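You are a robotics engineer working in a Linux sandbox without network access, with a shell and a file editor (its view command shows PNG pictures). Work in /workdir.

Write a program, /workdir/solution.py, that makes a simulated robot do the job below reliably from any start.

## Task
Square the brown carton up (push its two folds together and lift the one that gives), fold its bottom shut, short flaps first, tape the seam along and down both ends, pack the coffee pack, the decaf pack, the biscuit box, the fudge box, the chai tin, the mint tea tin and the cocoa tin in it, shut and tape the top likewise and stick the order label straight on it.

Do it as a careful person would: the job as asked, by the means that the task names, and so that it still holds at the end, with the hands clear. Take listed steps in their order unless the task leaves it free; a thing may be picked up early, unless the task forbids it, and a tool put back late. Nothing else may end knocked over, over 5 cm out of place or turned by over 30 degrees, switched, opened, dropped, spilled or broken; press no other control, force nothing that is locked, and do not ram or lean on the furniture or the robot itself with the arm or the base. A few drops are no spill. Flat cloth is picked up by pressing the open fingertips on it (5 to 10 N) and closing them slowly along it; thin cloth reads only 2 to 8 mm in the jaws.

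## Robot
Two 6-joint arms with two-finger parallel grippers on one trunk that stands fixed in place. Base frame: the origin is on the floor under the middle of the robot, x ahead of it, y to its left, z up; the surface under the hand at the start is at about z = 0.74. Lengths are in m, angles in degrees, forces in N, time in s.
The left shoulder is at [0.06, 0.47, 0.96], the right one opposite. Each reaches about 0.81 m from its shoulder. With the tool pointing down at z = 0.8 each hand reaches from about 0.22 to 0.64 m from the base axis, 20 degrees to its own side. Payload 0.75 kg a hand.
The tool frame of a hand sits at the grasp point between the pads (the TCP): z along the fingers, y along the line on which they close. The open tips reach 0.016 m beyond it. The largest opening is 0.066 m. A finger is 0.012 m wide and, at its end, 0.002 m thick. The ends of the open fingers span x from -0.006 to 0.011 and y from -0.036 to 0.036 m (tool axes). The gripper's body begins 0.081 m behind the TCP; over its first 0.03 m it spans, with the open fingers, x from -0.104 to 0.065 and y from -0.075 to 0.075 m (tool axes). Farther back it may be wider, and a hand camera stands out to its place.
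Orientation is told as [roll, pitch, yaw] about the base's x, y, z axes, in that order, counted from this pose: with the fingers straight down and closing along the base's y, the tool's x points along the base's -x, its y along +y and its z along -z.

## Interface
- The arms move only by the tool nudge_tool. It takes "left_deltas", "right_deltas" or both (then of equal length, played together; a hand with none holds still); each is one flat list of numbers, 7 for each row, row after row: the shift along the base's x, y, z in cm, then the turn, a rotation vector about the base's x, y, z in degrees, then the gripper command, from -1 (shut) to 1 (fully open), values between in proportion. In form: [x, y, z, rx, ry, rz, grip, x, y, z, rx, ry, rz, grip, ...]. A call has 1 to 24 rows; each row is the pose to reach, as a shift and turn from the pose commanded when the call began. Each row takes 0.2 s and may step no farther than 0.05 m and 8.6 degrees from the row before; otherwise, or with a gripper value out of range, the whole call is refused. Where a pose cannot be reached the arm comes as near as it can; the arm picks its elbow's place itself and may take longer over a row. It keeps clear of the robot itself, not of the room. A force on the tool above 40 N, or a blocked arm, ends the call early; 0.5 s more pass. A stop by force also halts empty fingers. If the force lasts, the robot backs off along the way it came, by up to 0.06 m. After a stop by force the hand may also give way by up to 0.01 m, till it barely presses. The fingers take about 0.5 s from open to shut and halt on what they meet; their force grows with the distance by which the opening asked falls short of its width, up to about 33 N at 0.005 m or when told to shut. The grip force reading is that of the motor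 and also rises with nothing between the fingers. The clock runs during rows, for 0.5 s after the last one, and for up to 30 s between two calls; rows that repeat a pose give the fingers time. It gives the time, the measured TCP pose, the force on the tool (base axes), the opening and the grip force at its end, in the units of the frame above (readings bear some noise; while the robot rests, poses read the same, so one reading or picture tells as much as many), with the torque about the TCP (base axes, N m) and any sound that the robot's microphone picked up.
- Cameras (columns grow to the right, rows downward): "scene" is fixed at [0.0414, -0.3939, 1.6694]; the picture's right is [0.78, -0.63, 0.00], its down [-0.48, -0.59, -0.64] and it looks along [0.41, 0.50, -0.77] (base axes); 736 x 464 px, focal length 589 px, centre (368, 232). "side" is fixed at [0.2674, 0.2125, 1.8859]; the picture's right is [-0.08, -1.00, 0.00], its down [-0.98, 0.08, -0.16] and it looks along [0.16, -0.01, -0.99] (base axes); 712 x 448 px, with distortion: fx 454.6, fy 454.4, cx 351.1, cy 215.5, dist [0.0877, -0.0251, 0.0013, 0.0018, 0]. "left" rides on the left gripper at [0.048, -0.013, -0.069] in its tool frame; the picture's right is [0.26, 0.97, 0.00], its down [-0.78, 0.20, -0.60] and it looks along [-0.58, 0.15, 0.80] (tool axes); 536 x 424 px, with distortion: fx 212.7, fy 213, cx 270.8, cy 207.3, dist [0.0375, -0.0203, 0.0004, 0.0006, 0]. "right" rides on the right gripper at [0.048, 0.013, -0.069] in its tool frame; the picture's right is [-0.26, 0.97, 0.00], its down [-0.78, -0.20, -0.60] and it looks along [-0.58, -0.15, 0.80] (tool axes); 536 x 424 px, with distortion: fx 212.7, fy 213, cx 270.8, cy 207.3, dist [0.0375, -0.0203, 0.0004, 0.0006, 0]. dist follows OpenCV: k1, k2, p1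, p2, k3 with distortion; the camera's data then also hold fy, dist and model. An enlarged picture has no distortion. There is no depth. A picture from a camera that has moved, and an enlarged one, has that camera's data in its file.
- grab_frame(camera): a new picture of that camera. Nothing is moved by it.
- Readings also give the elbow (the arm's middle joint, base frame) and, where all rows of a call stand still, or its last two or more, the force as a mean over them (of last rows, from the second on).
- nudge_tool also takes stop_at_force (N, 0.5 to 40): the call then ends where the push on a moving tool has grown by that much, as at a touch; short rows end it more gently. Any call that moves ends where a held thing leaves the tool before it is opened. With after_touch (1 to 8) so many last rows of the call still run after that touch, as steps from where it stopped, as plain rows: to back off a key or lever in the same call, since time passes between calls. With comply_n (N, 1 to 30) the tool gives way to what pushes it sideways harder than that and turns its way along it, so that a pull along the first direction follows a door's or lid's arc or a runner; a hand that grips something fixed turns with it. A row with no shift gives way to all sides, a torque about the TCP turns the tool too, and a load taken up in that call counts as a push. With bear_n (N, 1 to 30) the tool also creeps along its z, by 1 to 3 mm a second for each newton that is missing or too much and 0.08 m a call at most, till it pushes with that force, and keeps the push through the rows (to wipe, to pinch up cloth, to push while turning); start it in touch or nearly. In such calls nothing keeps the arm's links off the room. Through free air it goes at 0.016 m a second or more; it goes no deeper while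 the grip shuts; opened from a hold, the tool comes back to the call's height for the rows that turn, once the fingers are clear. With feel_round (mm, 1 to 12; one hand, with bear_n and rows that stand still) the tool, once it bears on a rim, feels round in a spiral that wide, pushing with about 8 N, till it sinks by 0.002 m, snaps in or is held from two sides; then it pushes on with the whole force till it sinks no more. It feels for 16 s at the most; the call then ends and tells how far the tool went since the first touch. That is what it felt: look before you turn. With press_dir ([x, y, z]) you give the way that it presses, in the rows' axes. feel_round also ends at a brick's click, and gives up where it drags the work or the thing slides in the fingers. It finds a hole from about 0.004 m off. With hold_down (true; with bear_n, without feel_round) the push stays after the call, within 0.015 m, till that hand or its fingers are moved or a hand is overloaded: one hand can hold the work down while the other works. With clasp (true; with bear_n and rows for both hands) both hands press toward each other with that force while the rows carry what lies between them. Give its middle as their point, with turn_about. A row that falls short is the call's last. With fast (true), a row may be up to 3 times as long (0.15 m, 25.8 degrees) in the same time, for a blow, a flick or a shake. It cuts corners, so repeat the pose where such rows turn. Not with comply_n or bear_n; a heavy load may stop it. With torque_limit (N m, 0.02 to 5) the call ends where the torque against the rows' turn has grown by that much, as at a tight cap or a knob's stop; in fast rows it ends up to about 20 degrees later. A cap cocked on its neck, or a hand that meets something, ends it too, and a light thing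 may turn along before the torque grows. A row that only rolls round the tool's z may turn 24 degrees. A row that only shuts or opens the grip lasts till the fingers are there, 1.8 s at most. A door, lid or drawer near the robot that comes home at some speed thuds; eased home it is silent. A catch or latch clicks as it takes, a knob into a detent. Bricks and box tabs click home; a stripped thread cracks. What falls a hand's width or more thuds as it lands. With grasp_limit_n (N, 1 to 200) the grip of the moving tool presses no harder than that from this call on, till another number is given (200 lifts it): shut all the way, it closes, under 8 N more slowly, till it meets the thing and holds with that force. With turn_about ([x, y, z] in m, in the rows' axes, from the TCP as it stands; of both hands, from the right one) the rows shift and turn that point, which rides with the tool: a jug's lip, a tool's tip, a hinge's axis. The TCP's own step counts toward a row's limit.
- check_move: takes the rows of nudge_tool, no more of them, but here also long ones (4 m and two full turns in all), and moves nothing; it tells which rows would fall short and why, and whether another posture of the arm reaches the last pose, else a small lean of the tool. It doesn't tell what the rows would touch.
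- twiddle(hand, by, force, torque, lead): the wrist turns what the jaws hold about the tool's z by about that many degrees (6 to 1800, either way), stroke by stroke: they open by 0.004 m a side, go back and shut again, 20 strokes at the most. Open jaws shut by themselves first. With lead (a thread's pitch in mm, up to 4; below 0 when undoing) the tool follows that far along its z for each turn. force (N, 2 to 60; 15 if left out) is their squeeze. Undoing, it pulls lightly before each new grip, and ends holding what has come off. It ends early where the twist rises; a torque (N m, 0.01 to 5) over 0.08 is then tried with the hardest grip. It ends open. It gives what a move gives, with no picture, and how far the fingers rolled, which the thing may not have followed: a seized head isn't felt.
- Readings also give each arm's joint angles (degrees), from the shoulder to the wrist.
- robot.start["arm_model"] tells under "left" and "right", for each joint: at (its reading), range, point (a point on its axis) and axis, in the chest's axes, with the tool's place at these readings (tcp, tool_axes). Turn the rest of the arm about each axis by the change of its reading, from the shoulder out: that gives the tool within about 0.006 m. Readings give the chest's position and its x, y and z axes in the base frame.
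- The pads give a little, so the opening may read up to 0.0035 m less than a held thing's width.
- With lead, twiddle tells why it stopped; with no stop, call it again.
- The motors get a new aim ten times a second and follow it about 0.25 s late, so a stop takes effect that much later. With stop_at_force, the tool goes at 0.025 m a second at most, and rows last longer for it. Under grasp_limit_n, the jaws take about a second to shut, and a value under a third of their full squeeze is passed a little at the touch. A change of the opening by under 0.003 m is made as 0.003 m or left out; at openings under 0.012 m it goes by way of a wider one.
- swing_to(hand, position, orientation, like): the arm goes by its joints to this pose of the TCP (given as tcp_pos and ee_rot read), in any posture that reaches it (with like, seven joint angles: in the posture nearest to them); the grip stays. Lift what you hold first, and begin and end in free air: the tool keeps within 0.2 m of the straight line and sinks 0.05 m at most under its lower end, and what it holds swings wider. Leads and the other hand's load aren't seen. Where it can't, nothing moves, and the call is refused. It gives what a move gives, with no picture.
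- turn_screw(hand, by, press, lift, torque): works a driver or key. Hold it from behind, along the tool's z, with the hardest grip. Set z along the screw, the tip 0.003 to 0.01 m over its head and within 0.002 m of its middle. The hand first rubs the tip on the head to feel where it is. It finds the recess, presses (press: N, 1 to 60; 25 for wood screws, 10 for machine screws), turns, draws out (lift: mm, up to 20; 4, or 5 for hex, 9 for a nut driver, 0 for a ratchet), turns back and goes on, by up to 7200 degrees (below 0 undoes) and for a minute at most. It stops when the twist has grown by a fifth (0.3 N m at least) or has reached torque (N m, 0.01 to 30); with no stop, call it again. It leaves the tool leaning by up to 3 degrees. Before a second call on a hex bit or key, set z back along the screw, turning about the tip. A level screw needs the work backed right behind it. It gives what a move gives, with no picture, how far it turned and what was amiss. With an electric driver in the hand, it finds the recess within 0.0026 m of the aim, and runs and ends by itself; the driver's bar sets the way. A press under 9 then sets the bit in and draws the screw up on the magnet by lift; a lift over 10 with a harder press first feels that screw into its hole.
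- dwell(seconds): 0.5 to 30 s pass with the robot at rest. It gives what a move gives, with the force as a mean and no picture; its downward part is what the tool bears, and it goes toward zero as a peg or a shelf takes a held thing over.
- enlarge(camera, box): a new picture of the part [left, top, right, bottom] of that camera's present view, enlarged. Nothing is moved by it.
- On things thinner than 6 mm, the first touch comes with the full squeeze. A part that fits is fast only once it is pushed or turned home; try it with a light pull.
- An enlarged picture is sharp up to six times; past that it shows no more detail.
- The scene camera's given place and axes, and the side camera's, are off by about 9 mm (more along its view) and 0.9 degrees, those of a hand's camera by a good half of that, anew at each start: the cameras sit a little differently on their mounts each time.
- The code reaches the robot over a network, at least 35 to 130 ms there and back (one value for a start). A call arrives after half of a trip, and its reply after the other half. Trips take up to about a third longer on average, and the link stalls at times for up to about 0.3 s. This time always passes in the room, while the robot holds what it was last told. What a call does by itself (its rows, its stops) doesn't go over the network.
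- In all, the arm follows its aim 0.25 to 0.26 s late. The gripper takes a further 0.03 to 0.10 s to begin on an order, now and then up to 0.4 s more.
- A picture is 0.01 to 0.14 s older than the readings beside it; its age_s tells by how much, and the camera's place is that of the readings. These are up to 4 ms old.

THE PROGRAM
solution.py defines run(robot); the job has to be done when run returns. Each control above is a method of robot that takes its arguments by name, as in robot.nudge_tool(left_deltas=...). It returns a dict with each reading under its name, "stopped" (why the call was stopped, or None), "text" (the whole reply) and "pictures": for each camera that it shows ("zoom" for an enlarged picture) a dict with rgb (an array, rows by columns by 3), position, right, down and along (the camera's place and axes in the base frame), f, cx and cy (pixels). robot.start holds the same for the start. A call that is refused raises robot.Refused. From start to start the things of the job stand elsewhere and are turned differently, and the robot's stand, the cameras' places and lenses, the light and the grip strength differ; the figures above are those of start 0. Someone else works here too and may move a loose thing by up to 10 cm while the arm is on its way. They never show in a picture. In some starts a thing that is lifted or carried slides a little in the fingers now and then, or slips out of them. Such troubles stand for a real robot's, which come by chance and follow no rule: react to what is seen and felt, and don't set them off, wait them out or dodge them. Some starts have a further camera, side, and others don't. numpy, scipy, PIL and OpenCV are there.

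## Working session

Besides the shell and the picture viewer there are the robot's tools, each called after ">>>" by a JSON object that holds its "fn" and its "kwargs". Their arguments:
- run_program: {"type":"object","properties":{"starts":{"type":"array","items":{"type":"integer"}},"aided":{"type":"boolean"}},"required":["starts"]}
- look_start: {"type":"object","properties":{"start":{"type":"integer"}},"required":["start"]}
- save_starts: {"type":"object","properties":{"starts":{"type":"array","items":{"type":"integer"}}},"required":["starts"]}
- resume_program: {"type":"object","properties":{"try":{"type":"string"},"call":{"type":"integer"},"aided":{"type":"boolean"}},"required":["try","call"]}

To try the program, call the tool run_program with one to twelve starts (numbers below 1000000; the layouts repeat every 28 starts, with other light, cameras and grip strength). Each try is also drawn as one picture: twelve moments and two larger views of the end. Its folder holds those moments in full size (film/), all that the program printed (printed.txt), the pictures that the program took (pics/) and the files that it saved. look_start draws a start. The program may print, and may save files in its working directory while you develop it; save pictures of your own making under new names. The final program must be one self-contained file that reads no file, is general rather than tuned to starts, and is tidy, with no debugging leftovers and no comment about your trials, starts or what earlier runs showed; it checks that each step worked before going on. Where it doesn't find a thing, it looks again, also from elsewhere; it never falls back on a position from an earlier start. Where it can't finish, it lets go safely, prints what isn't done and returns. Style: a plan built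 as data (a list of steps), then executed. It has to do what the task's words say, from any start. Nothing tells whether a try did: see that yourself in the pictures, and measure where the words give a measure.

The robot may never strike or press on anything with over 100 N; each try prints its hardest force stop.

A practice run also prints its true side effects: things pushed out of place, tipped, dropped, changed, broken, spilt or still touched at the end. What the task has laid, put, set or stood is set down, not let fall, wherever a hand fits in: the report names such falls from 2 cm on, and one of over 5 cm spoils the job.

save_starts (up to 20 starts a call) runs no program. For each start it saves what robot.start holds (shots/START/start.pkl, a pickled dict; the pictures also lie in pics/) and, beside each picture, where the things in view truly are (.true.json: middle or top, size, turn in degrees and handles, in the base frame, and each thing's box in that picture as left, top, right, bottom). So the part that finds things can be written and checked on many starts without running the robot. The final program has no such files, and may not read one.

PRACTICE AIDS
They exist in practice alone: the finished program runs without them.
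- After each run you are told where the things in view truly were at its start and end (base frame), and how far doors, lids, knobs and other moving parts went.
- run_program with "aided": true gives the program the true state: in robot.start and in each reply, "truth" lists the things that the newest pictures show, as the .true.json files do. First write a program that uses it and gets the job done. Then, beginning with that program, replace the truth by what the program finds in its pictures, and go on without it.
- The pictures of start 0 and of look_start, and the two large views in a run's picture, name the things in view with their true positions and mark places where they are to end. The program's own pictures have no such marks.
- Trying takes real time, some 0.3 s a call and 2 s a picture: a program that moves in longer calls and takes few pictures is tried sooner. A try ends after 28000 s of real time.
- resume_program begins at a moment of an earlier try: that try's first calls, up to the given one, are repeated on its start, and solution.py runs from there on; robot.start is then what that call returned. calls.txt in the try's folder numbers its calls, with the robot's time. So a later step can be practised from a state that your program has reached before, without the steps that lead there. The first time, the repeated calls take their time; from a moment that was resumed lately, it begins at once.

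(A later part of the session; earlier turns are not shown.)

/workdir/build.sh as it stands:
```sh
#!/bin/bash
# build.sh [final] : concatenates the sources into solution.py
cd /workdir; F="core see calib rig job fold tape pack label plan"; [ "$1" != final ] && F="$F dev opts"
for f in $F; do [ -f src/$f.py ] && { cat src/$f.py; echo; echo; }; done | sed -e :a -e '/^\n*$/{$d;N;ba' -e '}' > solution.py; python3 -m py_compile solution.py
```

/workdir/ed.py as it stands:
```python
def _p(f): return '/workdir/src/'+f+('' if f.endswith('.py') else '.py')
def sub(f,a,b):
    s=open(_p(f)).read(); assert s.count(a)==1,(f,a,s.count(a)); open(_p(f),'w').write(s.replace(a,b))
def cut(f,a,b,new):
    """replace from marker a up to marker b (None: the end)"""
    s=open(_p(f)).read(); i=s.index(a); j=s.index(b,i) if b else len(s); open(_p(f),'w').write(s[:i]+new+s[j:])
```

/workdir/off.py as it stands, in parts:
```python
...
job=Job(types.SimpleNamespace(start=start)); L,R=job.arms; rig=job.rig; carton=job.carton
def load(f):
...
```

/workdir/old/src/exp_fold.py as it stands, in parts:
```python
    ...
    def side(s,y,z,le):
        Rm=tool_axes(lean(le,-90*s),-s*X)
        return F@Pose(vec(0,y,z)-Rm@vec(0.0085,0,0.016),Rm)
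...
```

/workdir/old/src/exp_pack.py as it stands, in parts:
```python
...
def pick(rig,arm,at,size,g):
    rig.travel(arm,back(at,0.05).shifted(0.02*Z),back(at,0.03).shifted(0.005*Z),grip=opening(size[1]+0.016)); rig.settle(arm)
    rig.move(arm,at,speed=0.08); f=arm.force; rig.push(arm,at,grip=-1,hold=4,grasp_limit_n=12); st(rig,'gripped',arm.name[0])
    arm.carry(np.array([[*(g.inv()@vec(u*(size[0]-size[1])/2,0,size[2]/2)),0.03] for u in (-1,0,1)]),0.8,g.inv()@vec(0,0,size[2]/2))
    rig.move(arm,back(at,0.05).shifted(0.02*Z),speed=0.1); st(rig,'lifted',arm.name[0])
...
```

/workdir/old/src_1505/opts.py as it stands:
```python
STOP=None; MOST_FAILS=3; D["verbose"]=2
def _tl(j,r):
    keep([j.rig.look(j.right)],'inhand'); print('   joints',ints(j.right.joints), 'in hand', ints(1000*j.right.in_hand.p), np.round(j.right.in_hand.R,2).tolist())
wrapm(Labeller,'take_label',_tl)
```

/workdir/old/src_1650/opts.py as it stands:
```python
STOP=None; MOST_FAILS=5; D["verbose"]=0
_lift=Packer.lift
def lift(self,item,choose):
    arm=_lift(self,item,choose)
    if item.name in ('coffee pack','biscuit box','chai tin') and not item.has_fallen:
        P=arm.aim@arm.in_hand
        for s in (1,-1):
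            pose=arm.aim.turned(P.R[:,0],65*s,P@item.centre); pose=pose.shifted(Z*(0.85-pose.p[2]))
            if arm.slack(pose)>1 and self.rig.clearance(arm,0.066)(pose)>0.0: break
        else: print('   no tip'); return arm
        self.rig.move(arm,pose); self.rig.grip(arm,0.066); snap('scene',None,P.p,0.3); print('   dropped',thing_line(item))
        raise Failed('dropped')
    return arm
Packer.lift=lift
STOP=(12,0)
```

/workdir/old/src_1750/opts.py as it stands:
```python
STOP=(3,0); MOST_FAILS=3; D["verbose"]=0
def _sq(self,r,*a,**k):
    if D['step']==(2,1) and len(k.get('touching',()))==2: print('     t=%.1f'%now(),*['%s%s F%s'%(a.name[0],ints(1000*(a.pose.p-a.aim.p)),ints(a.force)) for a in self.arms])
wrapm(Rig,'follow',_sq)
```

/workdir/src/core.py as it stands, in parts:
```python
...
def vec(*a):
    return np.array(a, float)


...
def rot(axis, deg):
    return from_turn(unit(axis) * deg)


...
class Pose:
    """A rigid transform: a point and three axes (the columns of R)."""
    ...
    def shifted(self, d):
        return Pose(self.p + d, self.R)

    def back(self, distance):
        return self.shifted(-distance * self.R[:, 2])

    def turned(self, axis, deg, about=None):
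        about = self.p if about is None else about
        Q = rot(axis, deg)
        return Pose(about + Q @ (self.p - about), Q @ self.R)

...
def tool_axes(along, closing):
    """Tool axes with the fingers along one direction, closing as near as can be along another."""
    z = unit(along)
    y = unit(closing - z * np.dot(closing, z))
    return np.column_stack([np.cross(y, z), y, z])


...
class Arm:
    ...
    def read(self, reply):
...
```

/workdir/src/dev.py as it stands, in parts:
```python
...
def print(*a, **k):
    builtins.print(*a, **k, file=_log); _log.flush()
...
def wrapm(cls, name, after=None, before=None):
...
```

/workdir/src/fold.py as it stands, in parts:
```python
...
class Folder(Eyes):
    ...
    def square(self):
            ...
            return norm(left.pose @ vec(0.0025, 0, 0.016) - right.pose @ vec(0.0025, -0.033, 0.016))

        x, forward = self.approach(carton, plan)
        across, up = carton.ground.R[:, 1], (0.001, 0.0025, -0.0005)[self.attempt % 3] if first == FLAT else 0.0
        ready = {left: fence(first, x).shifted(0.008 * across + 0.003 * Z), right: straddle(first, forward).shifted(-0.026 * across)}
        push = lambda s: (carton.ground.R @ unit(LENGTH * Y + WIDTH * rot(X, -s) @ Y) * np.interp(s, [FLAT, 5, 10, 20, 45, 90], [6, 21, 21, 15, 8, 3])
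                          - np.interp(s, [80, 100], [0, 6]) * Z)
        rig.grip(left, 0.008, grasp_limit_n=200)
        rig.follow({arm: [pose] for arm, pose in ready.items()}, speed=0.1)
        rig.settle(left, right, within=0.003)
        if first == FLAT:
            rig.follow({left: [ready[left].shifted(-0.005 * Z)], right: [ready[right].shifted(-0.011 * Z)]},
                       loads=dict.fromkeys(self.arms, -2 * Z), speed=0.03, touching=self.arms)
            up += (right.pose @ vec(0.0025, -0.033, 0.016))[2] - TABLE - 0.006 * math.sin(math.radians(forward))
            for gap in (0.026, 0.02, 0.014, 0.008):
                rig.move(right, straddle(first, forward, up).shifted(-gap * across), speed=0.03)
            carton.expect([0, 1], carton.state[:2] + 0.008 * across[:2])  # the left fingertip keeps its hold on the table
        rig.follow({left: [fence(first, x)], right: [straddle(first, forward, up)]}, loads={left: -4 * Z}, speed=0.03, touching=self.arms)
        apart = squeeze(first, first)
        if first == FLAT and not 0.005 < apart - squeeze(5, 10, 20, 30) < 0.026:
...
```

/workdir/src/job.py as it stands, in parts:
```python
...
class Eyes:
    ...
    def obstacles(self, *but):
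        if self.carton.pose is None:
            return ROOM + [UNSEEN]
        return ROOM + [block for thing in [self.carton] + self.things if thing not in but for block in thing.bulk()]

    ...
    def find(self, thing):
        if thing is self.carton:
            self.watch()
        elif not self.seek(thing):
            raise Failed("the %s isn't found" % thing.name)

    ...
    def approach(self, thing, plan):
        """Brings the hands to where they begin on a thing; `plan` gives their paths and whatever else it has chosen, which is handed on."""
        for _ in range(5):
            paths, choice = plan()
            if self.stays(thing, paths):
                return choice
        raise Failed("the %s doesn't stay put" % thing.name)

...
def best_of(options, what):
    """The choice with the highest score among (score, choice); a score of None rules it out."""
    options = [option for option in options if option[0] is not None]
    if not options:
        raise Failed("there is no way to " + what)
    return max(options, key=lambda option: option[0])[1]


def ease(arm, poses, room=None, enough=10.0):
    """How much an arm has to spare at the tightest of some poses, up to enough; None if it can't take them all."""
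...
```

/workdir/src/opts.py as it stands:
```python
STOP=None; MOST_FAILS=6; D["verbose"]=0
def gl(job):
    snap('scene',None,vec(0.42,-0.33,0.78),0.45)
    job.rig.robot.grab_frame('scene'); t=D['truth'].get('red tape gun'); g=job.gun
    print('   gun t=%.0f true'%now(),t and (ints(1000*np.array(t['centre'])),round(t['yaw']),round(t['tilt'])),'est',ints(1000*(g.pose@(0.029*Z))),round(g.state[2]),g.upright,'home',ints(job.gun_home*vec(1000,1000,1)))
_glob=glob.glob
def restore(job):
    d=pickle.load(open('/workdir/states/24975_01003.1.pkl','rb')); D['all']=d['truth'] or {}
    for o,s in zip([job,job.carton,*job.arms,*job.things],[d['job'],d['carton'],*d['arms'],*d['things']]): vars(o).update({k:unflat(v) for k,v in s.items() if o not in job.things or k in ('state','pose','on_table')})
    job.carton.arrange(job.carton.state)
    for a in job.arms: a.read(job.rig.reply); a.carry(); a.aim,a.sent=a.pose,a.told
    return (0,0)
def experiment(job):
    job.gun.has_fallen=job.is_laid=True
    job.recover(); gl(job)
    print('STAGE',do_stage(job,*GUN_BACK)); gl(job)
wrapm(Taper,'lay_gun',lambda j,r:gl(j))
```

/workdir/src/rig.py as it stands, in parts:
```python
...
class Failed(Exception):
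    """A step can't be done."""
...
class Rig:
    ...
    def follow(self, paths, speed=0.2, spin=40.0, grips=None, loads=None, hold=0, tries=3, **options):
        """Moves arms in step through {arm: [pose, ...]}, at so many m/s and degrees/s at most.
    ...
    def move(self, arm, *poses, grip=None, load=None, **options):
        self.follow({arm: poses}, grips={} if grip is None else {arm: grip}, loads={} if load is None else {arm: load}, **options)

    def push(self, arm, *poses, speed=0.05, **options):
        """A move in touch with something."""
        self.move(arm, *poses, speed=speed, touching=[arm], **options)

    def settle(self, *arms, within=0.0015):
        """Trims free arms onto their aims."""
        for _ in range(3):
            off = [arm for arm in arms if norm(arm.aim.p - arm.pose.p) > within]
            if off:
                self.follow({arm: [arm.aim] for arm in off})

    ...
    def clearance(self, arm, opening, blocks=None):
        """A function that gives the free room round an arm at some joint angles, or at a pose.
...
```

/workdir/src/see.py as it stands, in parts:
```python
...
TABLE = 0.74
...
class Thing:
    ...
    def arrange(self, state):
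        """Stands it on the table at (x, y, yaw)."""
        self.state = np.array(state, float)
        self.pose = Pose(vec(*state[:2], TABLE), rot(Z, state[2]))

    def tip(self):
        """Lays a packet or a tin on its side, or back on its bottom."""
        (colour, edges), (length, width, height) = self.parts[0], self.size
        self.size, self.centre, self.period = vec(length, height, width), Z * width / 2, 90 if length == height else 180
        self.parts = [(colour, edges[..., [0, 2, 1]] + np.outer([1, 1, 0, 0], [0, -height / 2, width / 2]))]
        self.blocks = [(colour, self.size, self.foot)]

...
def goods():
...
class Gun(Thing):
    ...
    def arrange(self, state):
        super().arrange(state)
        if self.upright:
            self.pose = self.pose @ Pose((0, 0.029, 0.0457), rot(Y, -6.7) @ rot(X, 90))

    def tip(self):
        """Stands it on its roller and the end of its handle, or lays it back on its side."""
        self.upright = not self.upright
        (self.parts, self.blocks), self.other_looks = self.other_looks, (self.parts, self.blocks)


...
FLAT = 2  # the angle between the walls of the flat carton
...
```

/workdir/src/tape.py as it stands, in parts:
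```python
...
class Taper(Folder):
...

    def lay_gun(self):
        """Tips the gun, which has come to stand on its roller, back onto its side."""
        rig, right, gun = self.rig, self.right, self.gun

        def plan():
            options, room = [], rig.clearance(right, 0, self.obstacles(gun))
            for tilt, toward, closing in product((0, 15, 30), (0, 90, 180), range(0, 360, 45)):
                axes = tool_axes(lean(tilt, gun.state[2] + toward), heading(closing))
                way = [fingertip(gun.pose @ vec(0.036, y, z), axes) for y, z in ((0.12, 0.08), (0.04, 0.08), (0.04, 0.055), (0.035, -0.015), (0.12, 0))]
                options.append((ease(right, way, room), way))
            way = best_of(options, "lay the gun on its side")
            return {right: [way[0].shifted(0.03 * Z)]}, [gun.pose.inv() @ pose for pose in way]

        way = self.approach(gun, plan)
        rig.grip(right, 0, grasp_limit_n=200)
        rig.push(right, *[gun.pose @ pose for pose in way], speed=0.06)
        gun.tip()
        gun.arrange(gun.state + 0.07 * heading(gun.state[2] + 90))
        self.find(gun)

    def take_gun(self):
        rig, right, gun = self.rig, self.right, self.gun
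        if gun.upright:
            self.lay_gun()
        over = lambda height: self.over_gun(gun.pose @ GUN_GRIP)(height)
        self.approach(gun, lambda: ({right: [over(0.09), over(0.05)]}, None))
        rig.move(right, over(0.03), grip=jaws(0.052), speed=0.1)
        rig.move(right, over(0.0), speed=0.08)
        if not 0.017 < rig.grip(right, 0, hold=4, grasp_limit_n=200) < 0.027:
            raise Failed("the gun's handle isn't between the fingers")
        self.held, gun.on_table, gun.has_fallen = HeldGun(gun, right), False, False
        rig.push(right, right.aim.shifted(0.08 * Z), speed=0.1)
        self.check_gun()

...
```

>>> {"fn": "resume_program", "kwargs": {"try": "182_start18", "call": 680, "aided": true}}

```text
start 18: the program ran to its end; ended at 1509 s after 283 calls; force stops 4, the hardest at 46 N; side effects: tp gun is still touched; picture: runs/192_start18/film.png
truly, at the start (base frame, m): brown carton middle [0.418, -0.034, 0.742], turned -79.0 degrees; coffee pack middle [0.285, 0.147, 0.757], turned 89.0 degrees; brown carton inside top [0.374, -0.043, 0.828], turned -79.0 degrees; decaf pack middle [0.39, 0.184, 0.757], turned -79.0 degrees; biscuit box middle [0.471, 0.26, 0.755], turned 81.0 degrees; fudge box middle [0.604, 0.096, 0.754], turned 144.0 degrees; chai tin middle [0.384, 0.355, 0.758], turned -137.0 degrees; mint tea tin middle [0.649, 0.235, 0.758], turned -156.0 degrees; cocoa tin middle [0.554, 0.424, 0.758], turned -26.0 degrees; order label middle [0.747, -0.357, 0.815], turned -70.0 degrees; brown carton left bottom flap middle [0.323, -0.017, 0.749], turned to 0.0 degrees (shut 90.0, open 0.0); brown carton front bottom flap middle [0.326, -0.052, 0.742], turned to 0.0 degrees (shut 90.0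, open 0.0); brown carton left wall middle [0.411, 0.001, 0.749], turned to 2.0 degrees (shut 90.0, open 0.0); brown carton back bottom flap middle [0.36, -0.219, 0.752], turned to 0.0 degrees (shut 90.0, open 0.0); brown carton back wall middle [0.452, -0.2, 0.752], turned to 178.0 degrees (shut 90.0, open 0.0); brown carton left top flap middle [0.499, 0.018, 0.749], turned to 0.0 degrees (shut 90.0, open 0.0)
truly, at the end (base frame, m): brown carton middle [0.425, 0.034, 0.792], turned -20.0 degrees; order label middle [0.382, -0.087, 0.845], turned -110.0 degrees; red tape gun middle [0.208, -0.413, 0.786], turned 91.0 degrees; brown carton back wall middle [0.368, -0.13, 0.792], turned to 90.9 degrees (shut 90.0, open 0.0); brown carton back top flap middle [0.383, -0.089, 0.843], turned to 90.2 degrees (shut 90.0, open 0.0); brown carton front top flap middle [0.411, -0.007, 0.843], turned to 90.2 degrees (shut 90.0, open 0.0); brown carton left top flap middle [0.323, -0.02, 0.839], turned to 90.0 degrees (shut 90.0, open 0.0); brown carton left wall middle [0.282, -0.006, 0.792], turned to 89.1 degrees (shut 90.0, open 0.0); brown carton right top flap middle [0.47, -0.075, 0.839], turned to 90.0 degrees (shut 90.0, open 0.0); brown carton right wall middle [0.511, -0.09, 0.792], turned to 89.1 degrees (shut 90.0, open 0.0)
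truly, parts that move: brown carton left bottom flap turns from 90 (shut) to 0 (open) degrees: 0 at the start, 0 to 0 on the way, 0 at the end; brown carton front bottom flap turns from 90 (shut) to 0 (open) degrees: 0 at the start, 0 to 0 on the way, 0 at the end; brown carton left wall turns from 90 (shut) to 0 (open) degrees: 2 at the start, 2 to 89.1 on the way, 89.1 at the end; brown carton back bottom flap turns from 90 (shut) to 0 (open) degrees: 0 at the start, 0 to 90 on the way, 90 at the end; brown carton back wall turns from 90 (shut) to 0 (open) degrees: 178 at the start, 90.9 to 178 on the way, 90.9 at the end; brown carton left top flap turns from 90 (shut) to 0 (open) degrees: 0 at the start, 0 to 90 on the way, 90 at the end; brown carton back top flap turns from 90 (shut) to 0 (open) degrees: 90.2 at the start, 90.2 to 90.2 on the way, 90.2 at the end; brown carton front top flap turns from 90 (shut) to 0 (open) degrees: 90.2 at the start, 90.2 to 90.2 on the way, 90.2 at the end
```

```bash
cd /workdir; d=$(ls -d runs/* | tail -1); echo $d; cat $d/log.txt | cut -c1-200; ls $d
```

```text
runs/192_start18
   pick_out True q0.89 tape(-9,-6,-2)T90
   watch t=1074 m0.96 q0.89 n4 est (392,-51,793) y-21 sh89 U(82,85,82,82) | err(-4,-3,1) -0.7 up(0,0,10) phi89 bT=90 fT=90 lT=90 rT=90
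   recovered t=1074
   gun t=1074 true ('(428,-525,786)', 20, 90) est (419,-531,786) 18 True home (406,-480,10)
   confirm True q0.80 tape(-8,-6,-1)T90
   pick_out True q0.94 tape(-8,-6,-1)T90
   gun t=1092 true ('(398,-465,786)', 42, 90) est (390,-471,786) 41 True home (406,-480,10)
   pick_out False q0.68 tape(-8,-6,-1)T90
   confirm False q0.68 tape(-8,-6,-1)T90
   pick_out True q0.95 tape(-8,-6,-1)T90
   confirm True q0.88 tape(-6,-12,-2)T90
   confirm True q0.89 tape(-6,-12,-2)T90
  >> t=1112.5 stopped in row 1 (right hand): the force on the tool passed its limit at 46 N (the readings are from after the stop); the commanded pose is now the measured one
see that the gun is back in its place: stopped in row 1 (right hand): the force on the tool passed its limit at 46 N (the readings are from after the stop); the commanded pose is now the measured one
   pick_out True q0.90 tape(-8,-5,-1)T90
   watch t=1130 m0.96 q0.86 n4 est (392,-52,793) y-21 sh89 U(83,83,81,83) | err(-4,-4,1) -0.7 up(0,0,10) phi89 bB=90 bT=90 fT=90 lT=90 rT=90
   recovered t=1130
   confirm True q0.70 tape(-7,-4,-1)T90
   pick_out True q0.92 tape(-7,-5,-1)T90
   gun t=1144 true ('(345,-421,786)', 65, 90) est (338,-426,786) 64 True home (406,-480,10)
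   confirm True q0.85 tape(-3,-9,-2)T90
   confirm True q0.85 tape(-3,-9,-3)T90
  >> t=1153.0 stopped in row 2 (right hand): the force on the tool passed its limit at 40 N (the readings are from after the stop); the commanded pose is now the measured one
see that the gun is back in its place: stopped in row 2 (right hand): the force on the tool passed its limit at 40 N (the readings are from after the stop); the commanded pose is now the measured one
   pick_out True q0.94 tape(-7,-4,-1)T90
   watch t=1170 m0.96 q0.86 n4 est (393,-52,793) y-21 sh89 U(83,86,82,84) | err(-4,-4,1) -0.7 up(0,0,10) phi89 bT=90 fT=90 lT=90 rT=90
   recovered t=1170
   confirm True q0.74 tape(-7,-3,-1)T90
   pick_out True q0.88 tape(-6,-4,-1)T90
   gun t=1186 true ('(287,-402,786)', 86, 90) est (281,-406,786) 85 True home (406,-480,10)
   confirm True q0.81 tape(-2,-6,-2)T90
   confirm True q0.83 tape(-2,-7,-2)T90
  >> t=1195.3 stopped in row 1 (right hand): the force on the tool passed its limit at 45 N (the readings are from after the stop); the commanded pose is now the measured one
see that the gun is back in its place: stopped in row 1 (right hand): the force on the tool passed its limit at 45 N (the readings are from after the stop); the commanded pose is now the measured one
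   pick_out True q0.95 tape(-6,-4,-1)T90
   watch t=1212 m0.96 q0.89 n4 est (392,-51,793) y-21 sh87 U(86,89,87,88) | err(-4,-3,1) -1.1 up(0,0,10) phi89 bT=90 fT=90 lT=90 rT=90
   recovered t=1212
   confirm True q0.78 tape(-7,-2,-1)T90
   pick_out False q0.49 tape(-17,7,-18)T70
   pick_out False q0.41 tape(-17,7,-18)T70
   pick_out False q0.24 tape(-17,7,-18)T70
   pick_out False q0.24 tape(-17,7,-18)T70
   pick_out True q0.67 tape(-12,-6,4)T70
   gun t=1261 true ('(227,-405,786)', 103, 70) est (215,-411,786) 107 True home (406,-480,10)
   pick_out False q0.00 tape(-12,-6,4)T70
   confirm False q0.00 tape(-12,-6,4)T70
   pick_out False q0.37 tape(-12,-6,4)T70
   pick_out False q0.41 tape(-12,-6,4)T70
   pick_out False q0.27 tape(-12,-6,4)T70
   pick_out True q0.80 tape(-10,-5,3)T70
   pick_out False q0.54 tape(-10,-5,3)T70
   confirm False q0.54 tape(-10,-5,3)T70
   pick_out False q0.40 tape(-10,-5,3)T70
   pick_out False q0.38 tape(-10,-5,3)T70
   pick_out False q0.30 tape(-10,-5,3)T70
   pick_out True q0.82 tape(-11,-5,3)T70
   pick_out False q0.46 tape(-11,-5,3)T70
   confirm False q0.46 tape(-11,-5,3)T70
   pick_out False q0.38 tape(-11,-5,3)T70
   pick_out True q0.46 tape(-20,-9,9)T70
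   pick_out False q0.00 tape(-20,-9,9)T70
   confirm False q0.00 tape(-20,-9,9)T70
   pick_out False q0.42 tape(-20,-9,9)T70
   pick_out False q0.33 tape(-20,-9,9)T70
   pick_out False q0.21 tape(-20,-9,9)T70
   pick_out True q0.82 tape(-10,-5,3)T70
   pick_out False q0.46 tape(-10,-5,3)T70
   confirm False q0.46 tape(-10,-5,3)T70
   pick_out False q0.43 tape(-10,-5,3)T70
   pick_out False q0.43 tape(-10,-5,3)T70
   pick_out False q0.24 tape(-10,-5,3)T70
   pick_out True q0.37 tape(-11,-5,4)T70
see that the gun is back in its place: the tape gun doesn't stay put
   pick_out False q0.39 tape(-11,-5,4)T70
   pick_out False q0.42 tape(-11,-5,4)T70
   pick_out False q0.30 tape(-11,-5,4)T70
   pick_out True q0.36 tape(-11,-5,3)T70
   watch t=1495 m0.96 q0.87 n4 est (392,-51,793) y-21 sh88 U(84,87,85,86) | err(-4,-3,1) -1.0 up(0,0,10) phi89 bB=90 bT=90 fT=90 lT=90 rT=90
   recovered t=1495
   pick_out True q0.57 tape(-14,-6,7)T70
   confirm True q0.57 tape(-14,-6,7)T70
   pick_out True q0.56 tape(-14,-7,7)T70
   confirm True q0.56 tape(-14,-7,7)T70
  >> t=1508.9 right hand out of reach, approached as far as the arm can: row 5 (row 5: the arm would meet the robot's body; short by 0.013 m and 0.0 degrees) / stopped in row 5 (right 
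see that the gun is back in its place: stopped in row 5 (right hand): the force on the tool passed its limit at 40 N (the readings are from after the stop); the commanded pose is now the measured one
STAGE False
   gun t=1509 true ('(208,-413,786)', 91, 78) est (213,-412,786) 110 True home (406,-480,10)
calls.txt
film
film.png
log.txt
pics
printed.txt
s1073.png
s1092.png
s1144.png
s1186.png
s1261.png
s1508.png
solution.py
v1065_pick.pkl
v1073_watch.pkl
v1082_confirm.pkl
v1092_pick.pkl
v1098_confirm.pkl
v1098_pick.pkl
v1104_pick.pkl
v1110_confirm.pkl
v1123_pick.pkl
v1129_watch.pkl
v1134_confirm.pkl
v1144_pick.pkl
v1151_confirm.pkl
v1164_pick.pkl
v1170_watch.pkl
v1174_confirm.pkl
v1186_pick.pkl
v1193_confirm.pkl
v1206_pick.pkl
v1212_watch.pkl
v1215_confirm.pkl
v1227_pick.pkl
v1230_pick.pkl
v1234_pick.pkl
v1238_pick.pkl
v1270_confirm.pkl
v1270_pick.pkl
v1276_pick.pkl
v1280_pick.pkl
v1283_pick.pkl
v1311_confirm.pkl
v1311_pick.pkl
v1317_pick.pkl
v1320_pick.pkl
v1323_pick.pkl
v1351_confirm.pkl
v1351_pick.pkl
v1357_pick.pkl
v1360_pick.pkl
v1366_confirm.pkl
v1366_pick.pkl
v1372_pick.pkl
v1377_pick.pkl
v1380_pick.pkl
v1408_confirm.pkl
v1408_pick.pkl
v1414_pick.pkl
v1418_pick.pkl
v1420_pick.pkl
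v1455_pick.pkl
v1459_pick.pkl
v1462_pick.pkl
v1494_watch.pkl
v1500_confirm.pkl
v1500_pick.pkl
```

```bash
cd /workdir; cat > /tmp/e.py <<'EOF'
from ed import *
cut('tape','    def lay_gun(self):','    def take_gun(self):','''    def lay_gun(self):
        """Takes the gun, which has come to stand on its roller, by the top of its roll and tips it back onto its side."""
        rig, right, gun = self.rig, self.right, self.gun

        def way(grip):
            ground, first = Pose(vec(*gun.state[:2], TABLE), rot(Z, gun.state[2])), gun.pose @ grip
            tipped = [first.turned(ground.R[:, 0], -angle, ground @ (0.025 * Y)).shifted(ground.R @ vec(0, -0.0008 * angle, 0.004)) for angle in (0, 30, 62)]
            return [first.back(0.06), first, *tipped, tipped[-1].back(0.07)]

        def plan():
            room = rig.clearance(right, 0.066, self.obstacles(gun))
            grips = [Pose((0.036, 0.0085, 0.029), tool_axes(rot(Z, tilt) @ -Y, roll * Z)).back(0.044) for tilt, roll in product((0, 20, -20, 40), (1, -1))]
            grip = best_of([(ease(right, way(grip), room), grip) for grip in grips], "lay the gun on its side")
            return {right: way(grip)[:1]}, grip

        _, first, *tipped, away = way(self.approach(gun, plan))
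        rig.move(right, first, speed=0.08)
        if not 0.04 < rig.grip(right, 0, hold=4, grasp_limit_n=200) < 0.06:
            raise Failed("the gun's roll isn't between the fingers")
        rig.push(right, *tipped, spin=25)
        rig.grip(right, 0.066)
        rig.push(right, away)
        gun.tip()
        self.find(gun)
        if gun.upright:
            raise Failed("the gun doesn't tip over")

''')
sub('opts',"wrapm(Taper,'lay_gun'","TRIES=2\nwrapm(Taper,'lay_gun'")
EOF
./py /tmp/e.py; ./build.sh; cat > /tmp/t.py <<'EOF'
exec(open('/workdir/off.py').read())
V,d=load(sorted(glob.glob('/workdir/runs/191_start18/v*pick.pkl'))[0]); gun=job.gun; gun.tip()
for t in job.goods.values(): t.on_table=False
def way(grip):
    ground, first = Pose(vec(*gun.state[:2], TABLE), rot(Z, gun.state[2])), gun.pose @ grip
    tipped = [first.turned(ground.R[:, 0], -angle, ground @ (0.025 * Y)).shifted(ground.R @ vec(0, -0.0008 * angle, 0.004)) for angle in (0, 30, 62)]
    return [first.back(0.06), first, *tipped, tipped[-1].back(0.07)]
for st in ([0.42,-0.53,19],[0.46,-0.35,10],[0.38,-0.42,-10],[0.5,-0.42,30],[0.42,-0.45,0]):
    gun.arrange(st); room=rig.clearance(R,0.066,job.obstacles(gun))
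    grips=[Pose((0.036, 0.0085, 0.029), tool_axes(rot(Z, tilt) @ -Y, roll * Z)).back(0.044) for tilt, roll in product((0, 20, -20, 40), (1, -1))]
    print(st,[None if (e:=ease(R,way(g),room)) is None else round(e) for g in grips],[round(1000*min(room(p) for p in way(g))) for g in grips])
EOF
./py /tmp/t.py
```

```text
[0.42, -0.53, 19] [None, 10, None, None, None, 10, None, None] [33, 33, 32, 31, 32, 33, 13, 13]
[0.46, -0.35, 10] [None, None, None, None, None, None, 4, 4] [-25, -25, -9, -9, -26, -26, 25, 12]
[0.38, -0.42, -10] [9, 9, 8, 8, 5, 5, 2, 2] [8, 8, 32, 31, 13, 13, 24, 25]
[0.5, -0.42, 30] [None, 10, None, 10, None, None, None, None] [33, 23, 32, 31, -16, -16, 25, 25]
[0.42, -0.45, 0] [None, 10, 4, 4, None, 10, 4, None] [31, 31, 32, 31, 25, 25, 25, 25]
```

>>> {"fn": "resume_program", "kwargs": {"try": "182_start18", "call": 680, "aided": true}}

```text
start 18: the program ran to its end; ended at 1115 s after 48 calls; force stops 0; side effects: none; picture: runs/193_start18/film.png
truly, at the start (base frame, m): brown carton middle [0.418, -0.034, 0.742], turned -79.0 degrees; coffee pack middle [0.285, 0.147, 0.757], turned 89.0 degrees; brown carton inside top [0.374, -0.043, 0.828], turned -79.0 degrees; decaf pack middle [0.39, 0.184, 0.757], turned -79.0 degrees; biscuit box middle [0.471, 0.26, 0.755], turned 81.0 degrees; fudge box middle [0.604, 0.096, 0.754], turned 144.0 degrees; chai tin middle [0.384, 0.355, 0.758], turned -137.0 degrees; mint tea tin middle [0.649, 0.235, 0.758], turned -156.0 degrees; cocoa tin middle [0.554, 0.424, 0.758], turned -26.0 degrees; order label middle [0.747, -0.357, 0.815], turned -70.0 degrees; brown carton left bottom flap middle [0.323, -0.017, 0.749], turned to 0.0 degrees (shut 90.0, open 0.0);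 brown carton front bottom flap middle [0.326, -0.052, 0.742], turned to 0.0 degrees (shut 90.0, open 0.0); brown carton left wall middle [0.411, 0.001, 0.749], turned to 2.0 degrees (shut 90.0, open 0.0); brown carton back bottom flap middle [0.36, -0.219, 0.752], turned to 0.0 degrees (shut 90.0, open 0.0); brown carton back wall middle [0.452, -0.2, 0.752], turned to 178.0 degrees (shut 90.0, open 0.0); brown carton left top flap middle [0.499, 0.018, 0.749], turned to 0.0 degrees (shut 90.0, open 0.0)
truly, at the end (base frame, m): brown carton middle [0.425, 0.034, 0.792], turned -20.0 degrees; order label middle [0.382, -0.087, 0.845], turned -110.0 degrees; red tape gun middle [0.424, -0.473, 0.769], turned 11.0 degrees; brown carton front top flap middle [0.411, -0.007, 0.843], turned to 90.2 degrees (shut 90.0, open 0.0); brown carton left top flap middle [0.323, -0.02, 0.839], turned to 90.0 degrees (shut 90.0, open 0.0); brown carton left wall middle [0.282, -0.006, 0.792], turned to 89.1 degrees (shut 90.0, open 0.0); brown carton back wall middle [0.368, -0.13, 0.792], turned to 90.9 degrees (shut 90.0, open 0.0); brown carton back top flap middle [0.383, -0.089, 0.843], turned to 90.2 degrees (shut 90.0, open 0.0); brown carton right top flap middle [0.47, -0.075, 0.839], turned to 90.0 degrees (shut 90.0, open 0.0); brown carton back bottom flap middle [0.383, -0.089, 0.742], turned to 90.0 degrees (shut 90.0, open 0.0); label feeder middle [0.772, -0.348, 0.777], turned -70.0 degrees; brown carton right wall middle [0.511, -0.09, 0.792], turned to 89.1 degrees (shut 90.0, open 0.0)
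truly, parts that move: brown carton left bottom flap turns from 90 (shut) to 0 (open) degrees: 0 at the start, 0 to 0 on the way, 0 at the end; brown carton front bottom flap turns from 90 (shut) to 0 (open) degrees: 0 at the start, 0 to 0 on the way, 0 at the end; brown carton left wall turns from 90 (shut) to 0 (open) degrees: 2 at the start, 2 to 89.1 on the way, 89.1 at the end; brown carton back bottom flap turns from 90 (shut) to 0 (open) degrees: 0 at the start, 0 to 90 on the way, 90 at the end; brown carton back wall turns from 90 (shut) to 0 (open) degrees: 178 at the start, 90.9 to 178 on the way, 90.9 at the end; brown carton left top flap turns from 90 (shut) to 0 (open) degrees: 0 at the start, 0 to 90 on the way, 90 at the end; brown carton back top flap turns from 90 (shut) to 0 (open) degrees: 90.2 at the start, 90.2 to 90.2 on the way, 90.2 at the end; brown carton front top flap turns from 90 (shut) to 0 (open) degrees: 90.2 at the start, 90.2 to 90.2 on the way, 90.2 at the end
```

```bash
cd /workdir; d=$(ls -d runs/* | tail -1); echo $d; cat $d/log.txt | cut -c1-200 | head -50
```

```text
runs/193_start18
   pick_out True q0.91 tape(-9,-6,-2)T90
   watch t=1074 m0.96 q0.90 n4 est (392,-51,793) y-21 sh88 U(83,85,84,85) | err(-4,-3,1) -0.8 up(0,0,10) phi89 bT=90 fT=90 lT=90 rT=90
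   recovered t=1074
   gun t=1074 true ('(428,-525,786)', 20, 90) est (419,-531,786) 18 True home (406,-480,10)
   confirm True q0.94 tape(-9,-6,-1)T90
   pick_out True q0.90 tape(-9,-4,0)
   gun t=1093 true ('(428,-519,769)', 27, 0) est (419,-523,769) 27 False home (406,-480,10)
   confirm True q0.95 tape(-10,-6,0)
   confirm True q0.92 tape(-10,-6,0)
   check t=1107 q0.84 gun (0,0,-1) [0.1 0.2 1.2] err (-7,-8,1) yaw 0.7 tilt 0.1
   set down t=1113.2 | r p(368,-506,770) e(0,0,-1) r0.4 F(-1,-1,5) o51.7
   confirm True q0.94 tape(-9,-5,0)
STAGE True
   gun t=1114 true ('(424,-473,769)', 11, 0) est (415,-478,769) 11 False home (406,-480,10)
```

```bash
cd /workdir; cp -r src old/src_1920; tail -n +4 runs/187_start29/log.txt | cut -c1-210 | head -40; ls runs/187_start29; grep -n "" runs/187_start29/calls.txt | sed -n '38,62p' | tr '\n' ';'
```

```text
    tape(0,2,0) orde(0,2,90) coff(-1,2,0) deca(-1,2,-1) bisc(0,3,-1) fudg(0,2,0) chai(0,3,-1) mint(0,3,1) coco(-1,2,-1) est (425,-48,747) y11 sh2 U(0,0,0,0) | err(-1,3,0) -0.4 up(10,2,0) phi2 
STEP 1.0 make_room  t=30.9
STEP 2.0 free_fold  t=30.9
   watch t=64 m0.97 q0.91 n4 est (427,-39,744) y11 sh-0 U(0,0,0,0) | err(0,1,-3) -0.0 up(10,2,0) phi2 
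STEP 2.1 square  t=64.5
  >> t=76.4 stopped in row 1 (left hand): the force on the tool passed its limit at 40 N (the readings are from after the stop); the commanded pose is now the measured one
   FAILED t=76.4 | l p(419,175,769) e(0,0,0) r0.0 F(2,0,2) o4.3 | r p(465,-236,771) e(0,0,0) r0.0 F(0,0,0) o66.0
    est (427,-39,744) y11 sh-0 U(0,0,0,0) | err(0,1,-3) -0.1 up(10,2,0) phi2 
square the carton up: stopped in row 1 (left hand): the force on the tool passed its limit at 40 N (the readings are from after the stop); the commanded pose is now the measured one
   watch t=89 m0.98 q0.90 n4 est (427,-39,744) y11 sh-0 U(0,0,0,0) | err(-1,1,-3) -0.0 up(10,2,0) phi2 
   recovered t=89
STEP 2.2 check false t=89.0
STEP 2.0 free_fold  t=89.0
STEP 2.1 square  t=89.0
     t=99.7 l(-2,0,1) F(-2,2,8) r(-3,0,3) F(-12,-7,20)
     t=104.7 l(-3,0,0) F(3,-3,-2) r(1,-1,0) F(-5,-4,2)
     t=105.9 l(-3,1,-1) F(2,3,-1) r(0,3,0) F(-5,-8,1)
     t=109.3 l(-1,3,-1) F(2,10,1) r(0,5,-1) F(0,-12,0)
     t=113.6 l(1,-1,0) F(2,1,1) r(2,4,-2) F(-3,-4,8)
   watch t=141 m0.98 q0.89 n4 est (412,25,829) y9 sh92 U(0,0,0,0) | err(0,2,0) -0.0 up(10,2,0) phi92 
STEP 3.0 stop t=141.2
calls.txt
end.png
film
film.png
log.txt
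pics
printed.txt
s0076.png
solution.py
v0053_confirm.pkl
v0064_watch.pkl
v0070_confirm.pkl
v0076_fail.pkl
v0089_watch.pkl
v0095_confirm.pkl
v0141_watch.pkl
38:38 69.6 s nudge_tool;39:39 70.5 s nudge_tool;40:40 70.6 s grab_frame;41:41 70.7 s grab_frame;42:42 72.2 s nudge_tool;43:43 73.6 s nudge_tool;44:44 74.4 s nudge_tool;45:45 75.2 s nudge_tool;46:46 76.4 s nudge_tool;47:47 76.5 s grab_frame;48:48 76.6 s enlarge;49:49 78.2 s nudge_tool;50:50 79.7 s nudge_tool;51:51 81.1 s nudge_tool;52:52 82.5 s nudge_tool;53:53 86.4 s nudge_tool;54:54 86.6 s grab_frame;55:55 86.7 s grab_frame;56:56 89.0 s nudge_tool;57:57 89.1 s grab_frame;58:58 89.2 s grab_frame;59:59 94.3 s nudge_tool;60:60 95.3 s nudge_tool;61:61 95.4 s grab_frame;62:62 95.6 s grab_frame;
```

```bash
cd /workdir; cat > /tmp/e.py <<'EOF'
from ed import *
sub('fold','''        rig.follow({arm: [pose] for arm, pose in ready.items()}, speed=0.1)
        rig.settle(left, right, within=0.003)
        if first == FLAT:
''','''        rig.follow({arm: [pose.shifted(0.01 * Z)] for arm, pose in ready.items()}, speed=0.1)
        rig.settle(left, right, within=0.003)
        rig.follow({arm: [pose] for arm, pose in ready.items()}, speed=0.05, touching=self.arms)
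        if first == FLAT:
''')
EOF
./py /tmp/e.py; echo 'STOP=None; MOST_FAILS=6; D["verbose"]=0' > src/opts.py; ./build.sh; rm -f states/*.pkl.tmp
```

```text
(no output)
```

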